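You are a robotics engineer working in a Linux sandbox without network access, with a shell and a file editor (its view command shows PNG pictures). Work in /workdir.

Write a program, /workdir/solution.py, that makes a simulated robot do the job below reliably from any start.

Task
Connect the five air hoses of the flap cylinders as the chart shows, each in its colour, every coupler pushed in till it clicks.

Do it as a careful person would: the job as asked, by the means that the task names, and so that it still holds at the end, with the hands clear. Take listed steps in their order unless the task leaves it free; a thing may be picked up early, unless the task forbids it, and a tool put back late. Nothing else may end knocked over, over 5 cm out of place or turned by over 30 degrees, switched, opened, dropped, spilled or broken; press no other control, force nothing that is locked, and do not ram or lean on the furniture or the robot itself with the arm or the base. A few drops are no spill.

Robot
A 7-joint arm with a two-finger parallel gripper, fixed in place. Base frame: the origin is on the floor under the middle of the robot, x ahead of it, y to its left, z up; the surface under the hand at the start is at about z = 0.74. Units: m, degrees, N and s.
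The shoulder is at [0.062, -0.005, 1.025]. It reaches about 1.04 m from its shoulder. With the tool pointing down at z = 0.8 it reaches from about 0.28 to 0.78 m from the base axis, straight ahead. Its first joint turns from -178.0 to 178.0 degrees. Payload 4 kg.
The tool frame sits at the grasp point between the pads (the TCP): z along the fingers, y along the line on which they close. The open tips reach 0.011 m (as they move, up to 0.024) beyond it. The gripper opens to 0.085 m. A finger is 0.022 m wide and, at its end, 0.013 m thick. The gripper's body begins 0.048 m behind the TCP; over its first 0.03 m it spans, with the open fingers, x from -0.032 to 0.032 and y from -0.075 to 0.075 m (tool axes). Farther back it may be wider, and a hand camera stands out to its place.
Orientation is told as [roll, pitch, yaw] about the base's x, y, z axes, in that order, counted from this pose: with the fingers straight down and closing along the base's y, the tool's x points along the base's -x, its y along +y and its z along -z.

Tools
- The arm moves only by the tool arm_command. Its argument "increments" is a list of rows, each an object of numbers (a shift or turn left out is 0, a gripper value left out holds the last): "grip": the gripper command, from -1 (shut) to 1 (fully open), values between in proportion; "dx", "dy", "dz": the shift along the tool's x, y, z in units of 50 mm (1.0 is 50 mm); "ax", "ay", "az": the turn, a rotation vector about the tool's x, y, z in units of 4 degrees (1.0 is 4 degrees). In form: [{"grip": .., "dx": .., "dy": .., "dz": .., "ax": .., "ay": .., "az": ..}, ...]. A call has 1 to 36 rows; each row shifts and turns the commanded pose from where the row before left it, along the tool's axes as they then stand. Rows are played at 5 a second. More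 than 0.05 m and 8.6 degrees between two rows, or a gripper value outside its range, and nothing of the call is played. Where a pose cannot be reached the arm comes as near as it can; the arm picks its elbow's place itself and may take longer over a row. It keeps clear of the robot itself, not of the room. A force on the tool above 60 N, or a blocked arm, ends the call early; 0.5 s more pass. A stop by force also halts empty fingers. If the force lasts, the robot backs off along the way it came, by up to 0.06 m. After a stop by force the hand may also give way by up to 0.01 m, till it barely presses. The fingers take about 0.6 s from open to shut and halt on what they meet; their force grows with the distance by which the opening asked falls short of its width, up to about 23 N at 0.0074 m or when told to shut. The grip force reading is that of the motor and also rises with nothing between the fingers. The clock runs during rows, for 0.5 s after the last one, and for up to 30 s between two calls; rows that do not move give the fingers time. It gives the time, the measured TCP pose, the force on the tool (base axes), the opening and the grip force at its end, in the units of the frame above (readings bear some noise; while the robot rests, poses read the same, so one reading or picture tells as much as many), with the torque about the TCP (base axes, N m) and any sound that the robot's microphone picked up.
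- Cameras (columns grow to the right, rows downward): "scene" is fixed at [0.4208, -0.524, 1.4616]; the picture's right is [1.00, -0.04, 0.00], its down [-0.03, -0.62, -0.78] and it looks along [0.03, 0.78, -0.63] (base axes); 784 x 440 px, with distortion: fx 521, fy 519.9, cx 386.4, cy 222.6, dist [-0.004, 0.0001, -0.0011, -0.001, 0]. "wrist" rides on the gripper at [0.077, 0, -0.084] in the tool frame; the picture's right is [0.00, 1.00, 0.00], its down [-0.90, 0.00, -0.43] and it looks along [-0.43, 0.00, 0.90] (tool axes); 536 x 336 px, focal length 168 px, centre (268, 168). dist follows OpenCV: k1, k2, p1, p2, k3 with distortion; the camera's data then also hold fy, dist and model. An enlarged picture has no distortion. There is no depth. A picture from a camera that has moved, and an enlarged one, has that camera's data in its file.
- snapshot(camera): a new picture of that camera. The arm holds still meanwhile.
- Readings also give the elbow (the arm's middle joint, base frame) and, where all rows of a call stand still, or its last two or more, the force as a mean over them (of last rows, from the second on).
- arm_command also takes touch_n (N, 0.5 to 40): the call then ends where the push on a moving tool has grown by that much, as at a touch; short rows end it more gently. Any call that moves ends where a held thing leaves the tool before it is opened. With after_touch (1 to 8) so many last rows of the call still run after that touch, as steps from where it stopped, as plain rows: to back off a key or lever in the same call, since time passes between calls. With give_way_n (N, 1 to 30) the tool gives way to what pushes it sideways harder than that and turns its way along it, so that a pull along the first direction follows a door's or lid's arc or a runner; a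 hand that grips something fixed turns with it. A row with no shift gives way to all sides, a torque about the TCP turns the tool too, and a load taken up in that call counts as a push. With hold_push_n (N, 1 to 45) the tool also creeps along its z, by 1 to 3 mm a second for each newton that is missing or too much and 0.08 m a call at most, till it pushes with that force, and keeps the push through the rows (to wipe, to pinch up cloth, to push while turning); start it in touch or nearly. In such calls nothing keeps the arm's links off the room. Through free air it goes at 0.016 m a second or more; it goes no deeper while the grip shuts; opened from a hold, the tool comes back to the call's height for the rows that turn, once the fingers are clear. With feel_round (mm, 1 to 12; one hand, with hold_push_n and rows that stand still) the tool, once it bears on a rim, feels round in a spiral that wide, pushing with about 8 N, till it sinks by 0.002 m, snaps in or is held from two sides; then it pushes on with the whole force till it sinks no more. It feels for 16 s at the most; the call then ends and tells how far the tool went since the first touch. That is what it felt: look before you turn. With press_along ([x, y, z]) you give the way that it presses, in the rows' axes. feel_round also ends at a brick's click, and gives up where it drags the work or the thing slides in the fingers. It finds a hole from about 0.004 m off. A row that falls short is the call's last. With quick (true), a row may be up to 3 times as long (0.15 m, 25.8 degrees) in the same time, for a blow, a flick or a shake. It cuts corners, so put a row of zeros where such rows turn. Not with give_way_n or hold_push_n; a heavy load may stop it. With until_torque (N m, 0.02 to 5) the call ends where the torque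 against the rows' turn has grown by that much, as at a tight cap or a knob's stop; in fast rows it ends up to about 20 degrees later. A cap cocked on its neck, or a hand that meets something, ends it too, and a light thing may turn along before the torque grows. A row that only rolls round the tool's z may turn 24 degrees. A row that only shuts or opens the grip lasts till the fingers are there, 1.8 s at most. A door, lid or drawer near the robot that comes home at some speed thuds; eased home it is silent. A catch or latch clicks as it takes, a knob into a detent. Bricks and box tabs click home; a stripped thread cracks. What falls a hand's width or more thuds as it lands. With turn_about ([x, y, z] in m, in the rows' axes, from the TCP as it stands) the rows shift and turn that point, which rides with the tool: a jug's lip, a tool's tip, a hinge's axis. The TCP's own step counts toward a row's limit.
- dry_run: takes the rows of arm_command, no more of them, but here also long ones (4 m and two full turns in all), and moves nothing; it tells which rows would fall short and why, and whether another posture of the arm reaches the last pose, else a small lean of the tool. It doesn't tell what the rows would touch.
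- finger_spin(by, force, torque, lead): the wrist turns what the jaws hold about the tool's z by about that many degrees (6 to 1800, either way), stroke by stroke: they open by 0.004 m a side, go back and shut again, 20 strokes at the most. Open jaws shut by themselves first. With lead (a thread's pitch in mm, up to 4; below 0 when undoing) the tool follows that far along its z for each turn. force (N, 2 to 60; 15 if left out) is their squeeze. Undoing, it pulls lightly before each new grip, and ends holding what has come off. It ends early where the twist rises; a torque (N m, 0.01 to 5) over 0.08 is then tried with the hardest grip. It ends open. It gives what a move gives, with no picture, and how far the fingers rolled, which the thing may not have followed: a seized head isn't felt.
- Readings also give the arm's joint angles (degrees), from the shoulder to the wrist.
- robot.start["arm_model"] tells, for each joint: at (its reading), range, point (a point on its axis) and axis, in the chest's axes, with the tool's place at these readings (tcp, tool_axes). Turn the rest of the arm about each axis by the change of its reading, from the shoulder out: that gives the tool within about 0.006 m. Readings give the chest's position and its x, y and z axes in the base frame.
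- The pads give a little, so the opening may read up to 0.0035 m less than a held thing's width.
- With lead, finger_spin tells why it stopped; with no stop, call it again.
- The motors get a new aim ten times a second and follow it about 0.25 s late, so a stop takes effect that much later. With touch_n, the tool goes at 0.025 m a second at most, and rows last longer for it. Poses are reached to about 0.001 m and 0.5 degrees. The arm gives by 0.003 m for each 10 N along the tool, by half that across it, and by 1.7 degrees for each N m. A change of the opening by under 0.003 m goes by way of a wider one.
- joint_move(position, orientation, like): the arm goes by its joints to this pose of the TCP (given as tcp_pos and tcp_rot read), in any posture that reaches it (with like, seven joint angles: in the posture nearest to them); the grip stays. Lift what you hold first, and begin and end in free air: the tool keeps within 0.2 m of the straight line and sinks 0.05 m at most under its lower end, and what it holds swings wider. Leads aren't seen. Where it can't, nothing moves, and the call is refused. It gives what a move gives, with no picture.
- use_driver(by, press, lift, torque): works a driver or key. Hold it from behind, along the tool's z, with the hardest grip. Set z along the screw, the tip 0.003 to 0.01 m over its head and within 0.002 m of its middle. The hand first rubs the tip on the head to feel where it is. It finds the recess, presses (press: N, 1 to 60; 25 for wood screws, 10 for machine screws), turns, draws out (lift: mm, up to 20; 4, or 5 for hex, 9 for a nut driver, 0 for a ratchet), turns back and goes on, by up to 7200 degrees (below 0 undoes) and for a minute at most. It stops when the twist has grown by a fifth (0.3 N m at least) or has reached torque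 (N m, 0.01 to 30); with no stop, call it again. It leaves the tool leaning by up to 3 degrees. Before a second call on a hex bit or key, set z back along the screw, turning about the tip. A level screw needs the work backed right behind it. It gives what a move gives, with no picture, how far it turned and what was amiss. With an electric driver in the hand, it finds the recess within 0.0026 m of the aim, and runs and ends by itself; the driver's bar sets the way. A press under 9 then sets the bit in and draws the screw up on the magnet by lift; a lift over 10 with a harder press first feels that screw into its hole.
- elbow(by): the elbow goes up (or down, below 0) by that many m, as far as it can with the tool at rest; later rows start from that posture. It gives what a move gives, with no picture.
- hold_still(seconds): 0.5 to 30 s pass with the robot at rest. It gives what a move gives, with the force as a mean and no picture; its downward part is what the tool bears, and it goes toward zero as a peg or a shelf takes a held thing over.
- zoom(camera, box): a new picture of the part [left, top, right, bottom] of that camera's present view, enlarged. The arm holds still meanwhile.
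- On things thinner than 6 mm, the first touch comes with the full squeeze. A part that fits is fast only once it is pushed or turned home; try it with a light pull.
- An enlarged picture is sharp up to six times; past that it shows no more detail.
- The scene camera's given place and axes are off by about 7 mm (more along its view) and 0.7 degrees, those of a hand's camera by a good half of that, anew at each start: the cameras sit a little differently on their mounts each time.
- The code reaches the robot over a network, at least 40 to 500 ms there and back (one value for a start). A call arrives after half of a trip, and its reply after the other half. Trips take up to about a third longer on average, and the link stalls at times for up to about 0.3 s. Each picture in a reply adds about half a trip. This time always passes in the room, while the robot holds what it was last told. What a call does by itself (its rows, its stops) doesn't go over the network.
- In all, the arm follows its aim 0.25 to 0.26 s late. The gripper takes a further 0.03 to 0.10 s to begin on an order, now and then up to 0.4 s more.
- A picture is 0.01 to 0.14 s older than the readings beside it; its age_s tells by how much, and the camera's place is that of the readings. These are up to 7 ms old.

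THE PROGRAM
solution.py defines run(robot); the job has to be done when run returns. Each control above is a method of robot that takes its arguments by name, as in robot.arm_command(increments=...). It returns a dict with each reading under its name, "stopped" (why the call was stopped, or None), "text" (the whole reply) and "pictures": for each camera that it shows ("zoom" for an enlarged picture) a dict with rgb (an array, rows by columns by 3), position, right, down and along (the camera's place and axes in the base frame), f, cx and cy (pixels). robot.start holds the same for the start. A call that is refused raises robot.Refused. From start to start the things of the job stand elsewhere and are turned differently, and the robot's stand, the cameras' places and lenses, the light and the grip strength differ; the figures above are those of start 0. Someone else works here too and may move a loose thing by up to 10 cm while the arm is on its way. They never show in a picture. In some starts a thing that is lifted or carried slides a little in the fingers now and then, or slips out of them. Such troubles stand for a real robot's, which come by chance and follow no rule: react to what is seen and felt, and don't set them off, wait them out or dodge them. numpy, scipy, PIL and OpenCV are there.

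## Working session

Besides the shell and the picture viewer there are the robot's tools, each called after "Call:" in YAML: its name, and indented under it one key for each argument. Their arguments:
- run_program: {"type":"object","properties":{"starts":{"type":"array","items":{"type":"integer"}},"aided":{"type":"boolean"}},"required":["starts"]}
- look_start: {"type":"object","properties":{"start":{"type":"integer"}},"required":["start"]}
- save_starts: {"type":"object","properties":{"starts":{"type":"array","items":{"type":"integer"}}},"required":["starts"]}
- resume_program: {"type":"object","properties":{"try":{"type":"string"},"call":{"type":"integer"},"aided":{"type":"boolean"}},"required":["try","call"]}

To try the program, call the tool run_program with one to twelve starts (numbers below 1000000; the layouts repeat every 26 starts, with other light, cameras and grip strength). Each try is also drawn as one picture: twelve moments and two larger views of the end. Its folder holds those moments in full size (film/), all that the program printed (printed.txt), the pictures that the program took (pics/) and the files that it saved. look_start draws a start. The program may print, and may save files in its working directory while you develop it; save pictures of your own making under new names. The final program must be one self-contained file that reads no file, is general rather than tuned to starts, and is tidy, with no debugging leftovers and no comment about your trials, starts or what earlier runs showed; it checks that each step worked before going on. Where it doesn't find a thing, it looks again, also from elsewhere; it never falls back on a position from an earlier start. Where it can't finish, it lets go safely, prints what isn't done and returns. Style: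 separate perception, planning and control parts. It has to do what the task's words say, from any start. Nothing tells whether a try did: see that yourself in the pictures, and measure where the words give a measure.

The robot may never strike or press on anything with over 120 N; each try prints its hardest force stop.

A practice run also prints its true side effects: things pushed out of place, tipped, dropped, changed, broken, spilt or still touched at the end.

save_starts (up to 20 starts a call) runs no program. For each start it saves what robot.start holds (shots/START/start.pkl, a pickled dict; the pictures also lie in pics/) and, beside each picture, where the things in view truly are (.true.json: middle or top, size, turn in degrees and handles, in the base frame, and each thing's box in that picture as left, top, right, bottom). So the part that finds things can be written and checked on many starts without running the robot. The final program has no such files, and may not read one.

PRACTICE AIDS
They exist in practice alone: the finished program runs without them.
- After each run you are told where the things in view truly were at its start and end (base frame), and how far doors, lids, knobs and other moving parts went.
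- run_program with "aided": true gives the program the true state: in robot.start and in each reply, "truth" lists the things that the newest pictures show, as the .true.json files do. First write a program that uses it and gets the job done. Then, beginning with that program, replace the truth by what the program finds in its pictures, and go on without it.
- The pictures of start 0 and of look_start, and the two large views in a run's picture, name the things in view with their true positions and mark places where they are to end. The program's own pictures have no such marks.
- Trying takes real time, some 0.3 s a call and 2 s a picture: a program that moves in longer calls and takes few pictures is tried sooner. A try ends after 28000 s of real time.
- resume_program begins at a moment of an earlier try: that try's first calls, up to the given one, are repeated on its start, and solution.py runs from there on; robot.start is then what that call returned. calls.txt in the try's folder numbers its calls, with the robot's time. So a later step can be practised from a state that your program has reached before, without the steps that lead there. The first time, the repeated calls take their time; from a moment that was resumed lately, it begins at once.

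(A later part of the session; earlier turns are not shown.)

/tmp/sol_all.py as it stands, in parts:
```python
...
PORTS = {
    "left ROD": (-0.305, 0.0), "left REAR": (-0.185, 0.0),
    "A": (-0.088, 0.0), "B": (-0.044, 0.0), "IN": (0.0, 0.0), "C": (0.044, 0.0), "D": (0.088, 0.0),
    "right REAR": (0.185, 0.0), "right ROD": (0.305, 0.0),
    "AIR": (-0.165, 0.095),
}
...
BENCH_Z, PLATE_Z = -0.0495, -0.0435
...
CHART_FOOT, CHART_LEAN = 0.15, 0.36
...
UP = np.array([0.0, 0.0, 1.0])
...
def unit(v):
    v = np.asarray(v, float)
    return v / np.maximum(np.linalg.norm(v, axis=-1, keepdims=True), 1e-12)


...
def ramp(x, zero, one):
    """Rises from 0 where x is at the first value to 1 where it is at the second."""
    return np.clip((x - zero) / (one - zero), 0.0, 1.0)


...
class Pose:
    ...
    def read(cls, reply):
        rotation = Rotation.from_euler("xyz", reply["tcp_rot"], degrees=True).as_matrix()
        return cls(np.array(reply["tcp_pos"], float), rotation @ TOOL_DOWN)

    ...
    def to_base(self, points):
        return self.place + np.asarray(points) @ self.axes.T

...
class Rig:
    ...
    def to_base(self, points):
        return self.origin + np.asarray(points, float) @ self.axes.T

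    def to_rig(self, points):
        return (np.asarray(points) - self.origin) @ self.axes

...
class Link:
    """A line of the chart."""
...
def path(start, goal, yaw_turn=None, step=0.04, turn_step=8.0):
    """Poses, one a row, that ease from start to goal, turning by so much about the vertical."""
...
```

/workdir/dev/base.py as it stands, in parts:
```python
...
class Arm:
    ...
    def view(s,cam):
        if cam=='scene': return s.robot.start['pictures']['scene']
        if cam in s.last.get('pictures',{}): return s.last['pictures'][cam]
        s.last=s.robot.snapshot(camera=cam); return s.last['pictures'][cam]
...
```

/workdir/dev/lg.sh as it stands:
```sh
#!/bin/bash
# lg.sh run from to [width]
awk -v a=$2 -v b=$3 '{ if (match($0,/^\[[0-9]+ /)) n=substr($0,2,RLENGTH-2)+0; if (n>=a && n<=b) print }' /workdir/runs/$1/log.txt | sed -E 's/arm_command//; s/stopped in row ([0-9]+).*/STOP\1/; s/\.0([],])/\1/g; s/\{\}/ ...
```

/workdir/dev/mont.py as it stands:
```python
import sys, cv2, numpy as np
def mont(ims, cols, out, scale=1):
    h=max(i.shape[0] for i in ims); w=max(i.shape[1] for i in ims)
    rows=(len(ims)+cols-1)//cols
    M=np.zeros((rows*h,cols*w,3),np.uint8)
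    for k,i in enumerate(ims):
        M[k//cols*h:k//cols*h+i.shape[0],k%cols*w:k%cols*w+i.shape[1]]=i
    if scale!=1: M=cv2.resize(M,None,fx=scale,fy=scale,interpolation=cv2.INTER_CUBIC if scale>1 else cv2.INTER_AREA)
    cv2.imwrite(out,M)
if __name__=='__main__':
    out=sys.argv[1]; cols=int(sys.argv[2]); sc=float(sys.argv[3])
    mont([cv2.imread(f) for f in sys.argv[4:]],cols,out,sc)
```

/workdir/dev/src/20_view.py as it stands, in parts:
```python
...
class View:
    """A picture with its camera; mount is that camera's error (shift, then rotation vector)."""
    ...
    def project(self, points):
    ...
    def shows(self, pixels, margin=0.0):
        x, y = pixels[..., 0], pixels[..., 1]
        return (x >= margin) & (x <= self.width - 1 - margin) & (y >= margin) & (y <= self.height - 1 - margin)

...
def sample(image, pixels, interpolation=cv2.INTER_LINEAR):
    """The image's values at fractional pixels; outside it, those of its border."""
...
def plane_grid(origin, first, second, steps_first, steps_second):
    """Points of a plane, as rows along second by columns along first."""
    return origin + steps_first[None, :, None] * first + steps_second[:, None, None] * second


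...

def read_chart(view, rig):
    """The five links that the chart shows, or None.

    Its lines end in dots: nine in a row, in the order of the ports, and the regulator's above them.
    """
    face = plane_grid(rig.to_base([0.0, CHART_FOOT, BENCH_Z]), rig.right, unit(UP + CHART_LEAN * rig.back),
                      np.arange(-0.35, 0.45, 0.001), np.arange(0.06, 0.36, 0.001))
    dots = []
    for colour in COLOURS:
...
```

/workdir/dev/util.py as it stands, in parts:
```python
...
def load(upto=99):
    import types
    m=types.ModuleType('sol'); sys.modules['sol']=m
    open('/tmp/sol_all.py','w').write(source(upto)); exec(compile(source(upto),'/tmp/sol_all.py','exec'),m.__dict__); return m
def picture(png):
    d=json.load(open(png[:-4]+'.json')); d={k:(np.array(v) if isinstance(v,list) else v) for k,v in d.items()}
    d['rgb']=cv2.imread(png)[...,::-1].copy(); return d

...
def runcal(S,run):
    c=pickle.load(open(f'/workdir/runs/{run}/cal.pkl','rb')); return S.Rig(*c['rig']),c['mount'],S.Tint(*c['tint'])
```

View /workdir/dev/a.png

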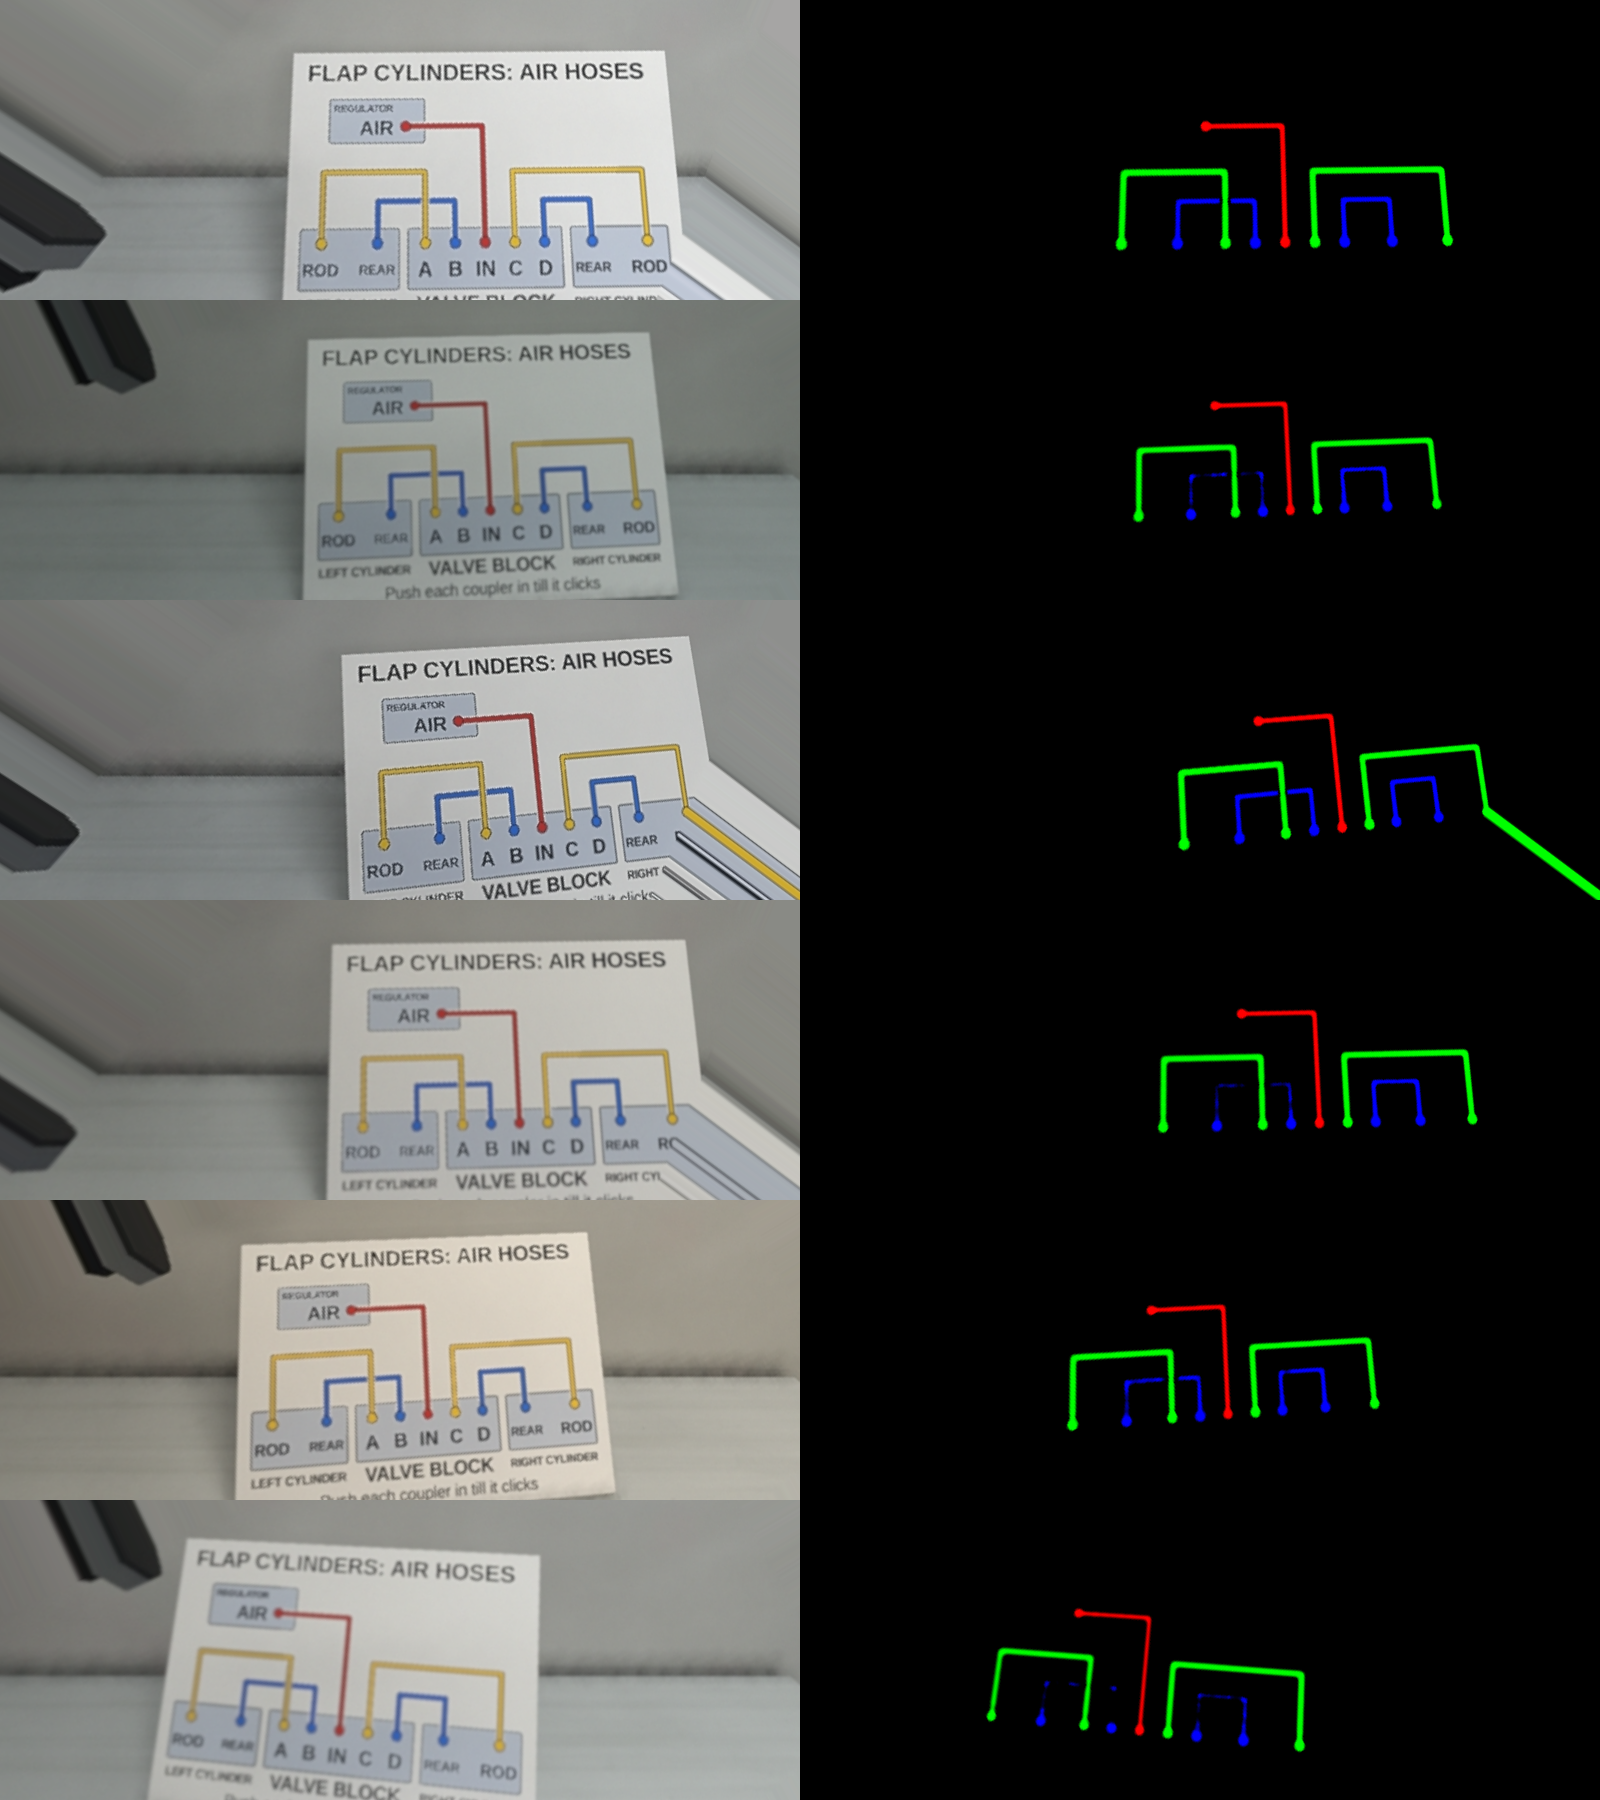

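```bash
cd /workdir/dev; python3 - <<'E'
p='src/20_view.py'; s=open(p).read()
i=s.index('def read_chart(view, rig):')
s=s[:i]+'''def farthest_along(region, start):
    """The cell of a winding region that is farthest, going within it, from a cell."""
    reached = np.zeros(region.shape, np.uint8)
    reached[tuple(start)] = 1
    front = reached.copy()
    while (grown := cv2.dilate(reached, np.ones((3, 3))) & region & (1 - reached)).any():
        front, reached = grown, reached | grown
    cells = np.argwhere(front)
    return cells[len(cells) // 2]


def chart_lines(view, rig):
    """The coloured lines on the chart: for each its colour and its two ends in the base frame."""
    face = plane_grid(rig.to_base([0.0, CHART_FOOT, BENCH_Z]), rig.right, unit(UP + CHART_LEAN * rig.back),
                      np.arange(-0.45, 0.55, 0.001), np.arange(0.03, 0.36, 0.001))
    pixels = view.project(face)
    red, _, blue = view.light
    inks = {**view.colours, "blue": ramp((blue - red) / (blue + 0.04), 0.35, 0.65)}
    lines = []
    for colour, ink in inks.items():
        mask = (sample(ink, pixels) > 0.4) & view.shows(pixels)
        regions, count = ndimage.label(ndimage.distance_transform_edt(~mask) < 9)
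        for region in (np.uint8(regions == k) for k in range(1, count + 1)):
            if (mask & region).sum() > 200:
                first = farthest_along(region, np.argwhere(region)[0])
                lines.append((colour, np.array([face[tuple(first)], face[tuple(farthest_along(region, first))]])))
    return lines


def links_of(lines, rig):
    """The five links that the chart's lines stand for, or None.

    Nine of their ends lie in a row, in the order of the ports, and the regulator's lies above them.
    """
    if 2 * len(lines) != len(PORTS):
        return None
    u, _, z = rig.to_rig(np.vstack([ends for _, ends in lines])).T
    *row, top = np.argsort(z)
    above_row = z - np.polyval(np.polyfit(u[row], z[row], 1), u)
    if np.abs(above_row[row]).max() > 0.012 or above_row[top] < 0.05:
        return None
    names = dict(zip([*sorted(row, key=lambda end: u[end]), top], PORTS))
    return [Link(colour, tuple(sorted((names[2 * k], names[2 * k + 1]), key=list(PORTS).index)))
            for k, (colour, _) in enumerate(lines)]

'''
open(p,'w').write(s)
E
cat > t15.py <<'E'
from util import *
import time
S=load(59)
for run in sorted(os.path.basename(r) for r in glob.glob('/workdir/runs/013*')):
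    rig,mount,tint=runcal(S,run)
    fs=sorted(glob.glob(f'/workdir/runs/{run}/pics/*_zoom.png'))
    for f in fs[6:(9 if len(fs)<10 else 7)]:
        v=S.View(picture(f),mount,tint); t=time.time()
        l=S.chart_lines(v,rig); k=S.links_of(l,rig)
        print(run,os.path.basename(f),len(l),round(time.time()-t,2),np.round(rig.to_rig(np.mean([e for _,e in l],axis=(0,1))),3),k and [(x.colour[0],)+x.ports for x in k])
E
python3 t15.py
```

```text
013_start0 025_zoom.png 5 0.78 [0.125 0.19  0.06 ] [('r', 'IN', 'AIR'), ('y', 'left ROD', 'A'), ('y', 'C', 'right ROD'), ('b', 'left REAR', 'B'), ('b', 'D', 'right REAR')]
013_start1 028_zoom.png 5 0.76 [0.154 0.195 0.074] [('r', 'IN', 'AIR'), ('y', 'left ROD', 'A'), ('y', 'C', 'right ROD'), ('b', 'left REAR', 'B'), ('b', 'D', 'right REAR')]
013_start12 025_zoom.png 5 1.03 [0.169 0.191 0.066] [('r', 'IN', 'AIR'), ('y', 'C', 'right ROD'), ('y', 'left ROD', 'A'), ('b', 'D', 'right REAR'), ('b', 'left REAR', 'B')]
013_start13 025_zoom.png 5 0.81 [0.18  0.194 0.074] [('r', 'IN', 'AIR'), ('y', 'left ROD', 'A'), ('y', 'C', 'right ROD'), ('b', 'left REAR', 'B'), ('b', 'D', 'right REAR')]
013_start13 033_zoom.png 5 0.72 [0.179 0.192 0.068] [('r', 'IN', 'AIR'), ('y', 'left ROD', 'A'), ('y', 'C', 'right ROD'), ('b', 'left REAR', 'B'), ('b', 'D', 'right REAR')]
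013_start13 041_zoom.png 4 0.52 [0.141 0.202 0.094] None
013_start15 025_zoom.png 5 0.68 [0.16  0.196 0.078] [('r', 'IN', 'AIR'), ('y', 'left ROD', 'A'), ('y', 'C', 'right ROD'), ('b', 'left REAR', 'B'), ('b', 'D', 'right REAR')]
013_start15 033_zoom.png 5 0.82 [0.158 0.194 0.071] [('r', 'IN', 'AIR'), ('y', 'left ROD', 'A'), ('y', 'C', 'right ROD'), ('b', 'left REAR', 'B'), ('b', 'D', 'right REAR')]
013_start15 041_zoom.png 4 0.51 [0.124 0.203 0.096] None
013_start18 026_zoom.png 5 0.67 [0.102 0.198 0.083] [('r', 'IN', 'AIR'), ('y', 'left ROD', 'A'), ('y', 'C', 'right ROD'), ('b', 'left REAR', 'B'), ('b', 'D', 'right REAR')]
013_start21 028_zoom.png 5 0.67 [0.051 0.2   0.088] [('r', 'IN', 'AIR'), ('y', 'C', 'right ROD'), ('y', 'left ROD', 'A'), ('b', 'D', 'right REAR'), ('b', 'left REAR', 'B')]
013_start23 028_zoom.png 5 0.61 [0.067 0.199 0.086] [('r', 'IN', 'AIR'), ('y', 'left ROD', 'A'), ('y', 'C', 'right ROD'), ('b', 'left REAR', 'B'), ('b', 'D', 'right REAR')]
013_start23 032_zoom.png 5 0.58 [0.065 0.196 0.077] [('r', 'IN', 'AIR'), ('y', 'left ROD', 'A'), ('y', 'C', 'right ROD'), ('b', 'left REAR', 'B'), ('b', 'D', 'right REAR')]
013_start23 035_zoom.png 5 0.74 [0.064 0.202 0.096] [('r', 'IN', 'AIR'), ('y', 'left ROD', 'A'), ('y', 'C', 'right ROD'), ('b', 'left REAR', 'B'), ('b', 'D', 'right REAR')]
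013_start24 025_zoom.png 5 0.78 [-0.016  0.194  0.072] [('r', 'IN', 'AIR'), ('y', 'C', 'right ROD'), ('y', 'left ROD', 'A'), ('b', 'D', 'right REAR'), ('b', 'left REAR', 'B')]
013_start24 029_zoom.png 5 0.62 [-0.016  0.194  0.073] None
013_start24 032_zoom.png 5 0.8 [-0.018  0.196  0.078] [('r', 'IN', 'AIR'), ('y', 'C', 'right ROD'), ('y', 'left ROD', 'A'), ('b', 'D', 'right REAR'), ('b', 'left REAR', 'B')]
013_start4 025_zoom.png 5 0.8 [0.144 0.195 0.076] [('r', 'IN', 'AIR'), ('y', 'C', 'right ROD'), ('y', 'left ROD', 'A'), ('b', 'D', 'right REAR'), ('b', 'left REAR', 'B')]
013_start8 028_zoom.png 5 0.54 [0.123 0.197 0.081] [('r', 'IN', 'AIR'), ('y', 'left ROD', 'A'), ('y', 'C', 'right ROD'), ('b', 'left REAR', 'B'), ('b', 'D', 'right REAR')]
013_start9 026_zoom.png 5 0.63 [0.13 0.2  0.09] [('r', 'IN', 'AIR'), ('y', 'left ROD', 'A'), ('y', 'C', 'right ROD'), ('b', 'left REAR', 'B'), ('b', 'D', 'right REAR')]
013_start9 030_zoom.png 5 0.56 [0.128 0.197 0.081] [('r', 'IN', 'AIR'), ('y', 'left ROD', 'A'), ('y', 'C', 'right ROD'), ('b', 'left REAR', 'B'), ('b', 'D', 'right REAR')]
013_start9 033_zoom.png 5 0.5 [0.121 0.208 0.111] None
```

```bash
cd /workdir; grep -v '   \. ' runs/013_start12/log.txt | cut -c1-210 | head -90; grep -n "pop" runs/013_*/log.txt | cut -c1-260
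```

```text
[18 23s] find_rig cpu 8.3 [0.5341, 0.2515, 0.7901] -45.03 mount [-0.45, 3.72, 0.35] [-0.31, -0.03, 0.12] Tint(white=array([183.5, 194. , 197. ], dtype=float32), plate_hue=0.15276847779750824)
[33 53s] survey cpu 3.3 
      red n=40 ports=[] [-0.279, -0.254, -0.043] ax [-0.88, -0.48, -0.01] err_mm [-0.3, 0.5, -0.2] tilt 89 mine 89.1
      blue n=43 ports=[] [-0.069, -0.11, -0.044] ax [0.99, 0.15, -0.01] err_mm [0.2, 0.6, -0.6] tilt 89 mine 89.3 | [-0.448, -0.133, -0.042] ax [-1.0, 0.03, 0.02] err_mm [-0.0, 1.3, 1.1] tilt 87 mine 91.2
      blue n=3 ports=[] [-0.036, -0.078, -0.044] ax [-1.0, 0.02, -0.07] err_mm [0.4, 0.4, -0.8] tilt 90 mine 86.0
      yellow n=43 ports=[] [0.003, -0.231, -0.044] ax [1.0, -0.01, 0.02] err_mm [0.6, 0.0, -0.6] tilt 90 mine 91.4 | [-0.372, -0.173, -0.043] ax [-0.98, 0.2, -0.01] err_mm [-0.3, 0.6, 0.2] tilt 90 mine 89.4
[34 53s] choose cpu 0.2 37 plans: red->IN from [-0.279, -0.254, -0.043] lean 45.0 op 0.032 tilt 44 heading 60 wind 311->103 cost 2.83 (0.22, 0.64)
[39 67s] sight_coupler cpu 0.2 moved [0.5, -0.4, 0.2] 2.6 deg err_mm [0.2, 0.1, -0.0] tilt 89 mine 86.6
[43 73s] take cpu 0.3 [0.35, 0.11, 24.92] yaw/pivot [0.08, 45.2]
[45 76s] see_held cpu 1.0 [0.64, 0.23, 25.19] yaw/pivot [0.1, 42.71] err_mm [0.2, 0.2, -0.2] tilt 89 mine 89.1
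[48 87s] see_held cpu 0.1 [0.37, 0.2, 25.66] yaw/pivot [-0.64, 42.27] err_mm [-0.5, 0.7, 0.0] tilt 1 mine 0.9
[50 92s] enter cpu 0.1 depth 0.0045
[51 94s] push_home cpu 0.0 True
[62 109s] survey cpu 3.2 
      red n=43 ports=['IN'] 
      blue n=43 ports=[] [-0.07, -0.11, -0.044] ax [0.98, 0.17, -0.09] err_mm [0.0, 0.9, -1.0] tilt 89 mine 84.6 | [-0.447, -0.133, -0.041] ax [-0.99, 0.06, 0.09] err_mm [0.7, 1.1, 2.0] tilt 87 mine 95.0
      blue n=43 ports=[] [-0.036, -0.078, -0.043] ax [-1.0, 0.02, -0.03] err_mm [0.2, 0.9, 0.0] tilt 90 mine 88.1 | [0.342, -0.082, -0.043] ax [1.0, -0.01, 0.06] err_mm [-0.8, 1.6, -0.0] tilt 90 mine 93.4
      yellow n=43 ports=[] [0.002, -0.231, -0.044] ax [0.99, -0.03, -0.11] err_mm [-0.1, 0.5, -1.3] tilt 90 mine 83.5 | [-0.373, -0.172, -0.04] ax [-0.95, 0.24, 0.2] err_mm [-0.4, 1.7, 2.8] tilt 90 mine 101.5
      yellow n=29 ports=[] [0.087, -0.226, -0.045] ax [-0.98, -0.11, -0.14] err_mm [0.7, -0.0, -1.7] tilt 90 mine 82.2
[62 109s] choose SETBACK no way to take a coupler and bring it to its port
[75 130s] survey cpu 2.9 
      red n=43 ports=['IN'] [-0.117, -0.266, -0.037] ax [-0.35, -0.82, -0.44] err_mm [-2.0, -1.0, 1.2] tilt 51 mine 63.6
      blue n=43 ports=[] [-0.448, -0.133, -0.04] ax [-0.96, 0.09, 0.26] err_mm [0.5, 1.2, 3.0] tilt 87 mine 105.2 | [-0.069, -0.11, -0.044] ax [0.99, 0.16, -0.07] err_mm [0.1, 0.6, -1.0] tilt 89 mine 86.2
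      blue n=43 ports=[] [-0.036, -0.078, -0.044] ax [-1.0, 0.01, -0.05] err_mm [0.1, 0.5, -0.9] tilt 90 mine 87.4 | [0.343, -0.082, -0.043] ax [1.0, 0.0, 0.07] err_mm [-0.5, 1.3, -0.1] tilt 90 mine 94.1
      yellow n=43 ports=[] [0.002, -0.231, -0.045] ax [0.99, -0.03, -0.13] err_mm [-0.1, 0.3, -1.7] tilt 90 mine 82.4 | [-0.372, -0.173, -0.041] ax [-0.97, 0.2, 0.14] err_mm [-0.6, 0.6, 2.2] tilt 90 mine 97.8
      yellow n=38 ports=[] [0.087, -0.226, -0.045] ax [-0.98, -0.12, -0.13] err_mm [0.6, -0.3, -2.0] tilt 90 mine 82.4
[76 130s] choose cpu 0.1 84 plans: red->AIR from [-0.117, -0.266, -0.037] lean 45.0 op 0.032 tilt 24 heading -10 wind 329->343 cost 1.97 (0.07, 0.57)
[81 141s] sight_coupler cpu 0.2 moved [1.1, 2.3, -1.0] 14.0 deg err_mm [-0.8, 1.3, 0.2] tilt 51 mine 50.7
[84 147s] take cpu 0.2 [3.25, -0.13, 22.36] yaw/pivot [0.31, 44.7]
[86 149s] see_held cpu 0.9 [2.9, 0.15, 23.22] yaw/pivot [-0.87, 43.42] err_mm [-0.5, 0.3, -0.7] tilt 52 mine 52.3
[88 156s] see_held cpu 0.1 [2.79, 0.17, 23.3] yaw/pivot [-0.8, 43.09] err_mm [0.4, 0.5, -0.6] tilt 0 mine 0.2
[91 161s] enter cpu 0.1 depth 0.0044
[92 164s] push_home cpu 0.0 True
[107 187s] survey cpu 1.9 
      red n=43 ports=['IN', 'AIR'] 
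      blue n=43 ports=[] [-0.069, -0.11, -0.043] ax [0.99, 0.15, 0.01] err_mm [0.3, 0.3, -0.3] tilt 89 mine 90.8
      blue n=19 ports=[] [-0.036, -0.078, -0.044] ax [-1.0, 0.04, -0.09] err_mm [0.7, 0.4, -1.0] tilt 90 mine 84.8
      yellow n=43 ports=[] [-0.372, -0.173, -0.043] ax [-0.98, 0.2, 0.03] err_mm [-0.5, 0.7, 0.2] tilt 90 mine 91.7 | [0.002, -0.231, -0.042] ax [1.0, 0.0, 0.08] err_mm [0.3, 0.6, 0.9] tilt 90 mine 94.8
      yellow n=38 ports=[] [0.087, -0.226, -0.045] ax [-0.98, -0.12, -0.13] err_mm [0.6, -0.3, -2.0] tilt 90 mine 82.4
[108 187s] choose cpu 0.1 118 plans: blue->B from [-0.069, -0.11, -0.043] lean 45.0 op 0.032 tilt 46 heading 20 wind 76->54 cost 2.18 (0.29, 0.50)
[113 199s] sight_coupler cpu 0.2 moved [-0.3, 0.0, 0.0] 2.4 deg err_mm [0.0, 0.3, -0.3] tilt 89 mine 88.4
[116 204s] take cpu 0.2 [-1.15, -0.61, 26.58] yaw/pivot [-0.1, 45.23]
[118 206s] see_held cpu 0.1 [-0.77, 0.23, 26.64] yaw/pivot [-0.01, 44.39] err_mm [0.4, -0.5, -0.5] tilt 89 mine 89.2
[120 212s] see_held cpu 0.1 [-0.91, 0.18, 26.94] yaw/pivot [-0.38, 43.38] err_mm [-0.1, 0.3, 0.1] tilt 0 mine 1.0
[125 220s] enter cpu 0.1 depth 0.0041
[126 223s] push_home cpu 0.0 True
[141 245s] survey cpu 2.4 
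      red n=43 ports=['IN', 'AIR'] 
      blue n=43 ports=['B'] [-0.298, -0.07, -0.033] ax [-0.69, -0.39, -0.61] err_mm [-1.0, 1.3, 0.1] tilt 46 mine 52.5
      blue n=18 ports=[] [-0.036, -0.078, -0.044] ax [-1.0, 0.02, -0.08] err_mm [0.5, 0.8, -0.9] tilt 90 mine 85.4
      yellow n=43 ports=[] [0.003, -0.231, -0.044] ax [1.0, -0.02, -0.05] err_mm [0.3, 0.3, -1.0] tilt 90 mine 87.2 | [-0.375, -0.173, -0.042] ax [-0.96, 0.17, 0.22] err_mm [-2.0, 2.6, 0.9] tilt 90 mine 102.9
      yellow n=14 ports=[] [0.087, -0.226, -0.045] ax [-0.99, -0.1, -0.11] err_mm [1.0, -0.1, -2.3] tilt 90 mine 83.5
[142 245s] choose cpu 0.1 160 plans: blue->left REAR from [-0.298, -0.07, -0.033] lean 45.0 op 0.032 tilt 25 heading -30 wind 318->305 cost 0.24 (0.01, 0.16)
[147 258s] sight_coupler cpu 0.2 moved [0.0, -0.6, 1.1] 6.9 deg err_mm [-0.9, 0.7, 1.2] tilt 46 mine 46.2
[152 265s] take cpu 0.3 [3.28, 0.55, 22.2] yaw/pivot [0.02, 44.89]
[154 267s] see_held cpu 0.1 [2.94, 0.24, 22.66] yaw/pivot [-0.27, 45.47] err_mm [-0.8, 0.3, 0.3] tilt 46 mine 45.5
[156 274s] see_held cpu 0.1 [2.82, 0.26, 23.05] yaw/pivot [-0.02, 44.59] err_mm [0.3, 0.6, -0.3] tilt 1 mine 1.2
[161 281s] enter cpu 0.1 depth 0.0022
[162 284s] push_home cpu 0.0 True
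[177 307s] survey cpu 2.2 
      red n=43 ports=['IN', 'AIR'] 
      blue n=43 ports=['B', 'left REAR'] 
      blue n=19 ports=[] [-0.035, -0.078, -0.044] ax [-0.99, 0.04, -0.1] err_mm [0.6, 0.2, -0.9] tilt 90 mine 84.5
      yellow n=43 ports=[] [-0.372, -0.173, -0.043] ax [-0.98, 0.2, 0.03] err_mm [-0.6, 0.7, 0.3] tilt 90 mine 91.8 | [0.002, -0.231, -0.042] ax [0.99, -0.0, 0.12] err_mm [0.1, 0.6, 1.4] tilt 90 mine 97.1
      yellow n=14 ports=[] [0.087, -0.226, -0.045] ax [-0.99, -0.1, -0.11] err_mm [1.0, -0.1, -2.3] tilt 90 mine 83.5
[178 307s] choose cpu 0.1 66 plans: yellow->left ROD from [0.002, -0.231, -0.042] lean 52.0 op 0.032 tilt 59 heading -60 wind 66->261 cost 3.09 (0.48, 0.64)
[183 319s] sight_coupler cpu 0.2 moved [0.4, -0.5, -1.1] 5.7 deg err_mm [0.4, 0.1, 0.3] tilt 90 mine 91.4
[187 325s] take cpu 0.3 [-1.15, 0.06, 25.41] yaw/pivot [-0.08, 52.01]
[189 328s] see_held cpu 0.1 [-1.36, 0.23, 26.17] yaw/pivot [-0.07, 53.28] err_mm [0.1, 0.0, -0.1] tilt 90 mine 90.1
[192 338s] see_held cpu 0.1 [-1.06, 0.28, 25.75] yaw/pivot [0.15, 53.26] err_mm [-0.2, 0.4, -0.2] tilt 0 mine 0.4
[195 343s] enter cpu 0.1 depth 0.0044
[196 346s] push_home cpu 0.0 True
[207 361s] survey cpu 2.9 
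      red n=42 ports=['IN', 'AIR'] 
      blue n=43 ports=['B', 'left REAR'] 
      blue n=9 ports=[] [-0.035, -0.078, -0.045] ax [-0.99, 0.02, -0.11] err_mm [1.0, 0.1, -2.0] tilt 90 mine 83.6
      yellow n=42 ports=['left ROD'] [-0.358, -0.28, -0.046] ax [-0.09, -0.9, -0.44] err_mm [-1.2, -0.6, 1.9] tilt 51 mine 64.2
      yellow n=14 ports=[] [0.087, -0.226, -0.045] ax [-0.99, -0.1, -0.11] err_mm [1.0, -0.1, -2.3] tilt 90 mine 83.5
[208 361s] choose cpu 0.1 26 plans: yellow->A from [-0.358, -0.28, -0.046] lean 52.0 op 0.032 tilt 26 heading -10 wind 328->356 cost 2.69 (1.31, 0.37)
[213 372s] sight_coupler cpu 0.2 moved [0.8, 1.1, -1.1] 11.8 deg err_mm [-0.4, 0.5, 0.8] tilt 51 mine 52.8
[217 378s] take cpu 0.3 [-0.49, -0.09, 24.12] yaw/pivot [-0.15, 48.25]
[219 381s] see_held cpu 0.9 [-0.44, 0.26, 25.21] yaw/pivot [0.24, 49.6] err_mm [-0.4, -0.1, -0.2] tilt 51 mine 51.4
[221 387s] see_held cpu 0.1 [-0.42, 0.21, 25.13] yaw/pivot [0.17, 49.43] err_mm [-0.4, 0.7, 0.0] tilt 0 mine 0.2
[224 393s] enter cpu 0.2 depth 0.0055
[225 395s] push_home cpu 0.0 True
[236 410s] survey cpu 1.6 
      blue n=43 ports=[] [-0.036, -0.078, -0.043] ax [-1.0, 0.01, 0.05] err_mm [0.1, 0.8, 0.6] tilt 90 mine 93.2 | [0.344, -0.082, -0.044] ax [1.0, -0.02, 0.02] err_mm [0.3, 0.7, -0.6] tilt 90 mine 90.9
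      yellow n=43 ports=[] [0.086, -0.226, -0.044] ax [-1.0, -0.09, -0.01] err_mm [0.2, 0.7, -0.6] tilt 90 mine 89.2 | [0.465, -0.194, -0.044] ax [0.99, 0.09, 0.1] err_mm [0.6, 0.2, -0.4] tilt 90 mine 95.6
      yellow n=2 ports=[] [-0.025, -0.061, -0.037] ax [0.65, -0.42, -0.63] err_mm [-0.0, 1.0, -0.6] tilt 59 mine 50.8
      red n=42 ports=['IN', 'AIR'] 
runs/013_start12/log.txt:314:[229 404s]    . arm_command 19 {} [0.423, -0.0386, 1.0441] [30.0, 14.0, -98.0] F [0.0, -0.9, -0.2] op 0.0262 j [-29.0, -9.0, -5.0, 124.0, -32.0, 43.0, 122.0]  heard: pop
```

```bash
cd /workdir; dev/lg.sh 013_start12 219 231 200; ls runs/013_start12/film; ls runs/013_start12/pics | grep png | sed -n 30,60p | tr '\n' ' '
```

```text
[219 381s] . zoom
[219 381s] see_held cpu 0.9 [-0.44, 0.26, 25.21] yaw/pivot [0.24, 49.6] err_mm [-0.4, -0.1, -0.2] tilt 51 mine 51.4
[220 387s] . 23 [0.458, 0.305, 0.8448] [-0, -41, 35] F [-0.5, 0.1, -1.1] op 0.014 j [58, 33, 25, 134, 20, -28, 153] 
[221 387s] . zoom
[221 387s] see_held cpu 0.1 [-0.42, 0.21, 25.13] yaw/pivot [0.17, 49.43] err_mm [-0.4, 0.7, 0] tilt 0 mine 0.2
[222 389s] . 4 [0.4586, 0.3044, 0.8372] [-0, -41, 35] F [0, -1.1, 0.1] op 0.014 j [58, 34, 25, 135, 20, -29, 153] 
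[223 390s] . 2 [0.4577, 0.3041, 0.8352] [-0, -41, 35] F [0.1, 0.2, 0.1] op 0.014 j [58, 35, 25, 135, 19, -30, 153] 
[224 393s] . 9 {'touch_n': 6.0} [0.4579, 0.3038, 0.8269] [-0, -41, 35] F [-1.9, -1.3, 3.5] op 0.014 j [58, 36, 25, 135, 19, -32, 153] 
[224 393s] enter cpu 0.2 depth 0.0055
[225 395s] . 9 {'touch_n': 30.0} [0.4582, 0.3038, 0.8186] [-0, -41, 35] F [-5.2, -2.3, 13.4] op 0.0137 j [58, 38, 25, 135, 18, -34, 153] heard: snap
[225 395s] push_home cpu 0.0 True
[226 397s] . 1 [0.4581, 0.3038, 0.8185] [-0, -41, 35] F [0.8, -0.2, 0.4] op 0.0261 j [58, 38, 26, 136, 18, -34, 153] 
[227 399s] . 7 [0.4563, 0.3068, 0.8793] [-0, -40, 35] F [-0.6, -0.1, 0.7] op 0.0261 j [58, 26, 24, 132, 23, -17, 150] 
[228 399s] . dry_run
[229 404s] . 19 [0.423, -0.0386, 1.0441] [30, 14, -98] F [0, -0.9, -0.2] op 0.0262 j [-29, -9, -5, 124, -32, 43, 122] heard: pop
[230 404s] . zoom
[231 404s] . dry_run
00_0s.png
01_29s.png
02_59s.png
03_92s.png
04_120s.png
05_156s.png
06_187s.png
07_236s.png
08_293s.png
09_365s.png
10_461s.png
11_557s.png
135_zoom.png 137_zoom.png 142_zoom.png 145_zoom.png 162_zoom.png 165_zoom.png 168_zoom.png 173_zoom.png 175_zoom.png 183_zoom.png 185_zoom.png 197_zoom.png 205_zoom.png 208_zoom.png 213_zoom.png 215_zoom.png 222_zoom.png 225_zoom.png 235_zoom.png 238_zoom.png 241_zoom.png 246_zoom.png 248_zoom.png 254_zoom.png 257_zoom.png 266_zoom.png 269_zoom.png 273_zoom.png 277_zoom.png 279_zoom.png 285_zoom.png 
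```

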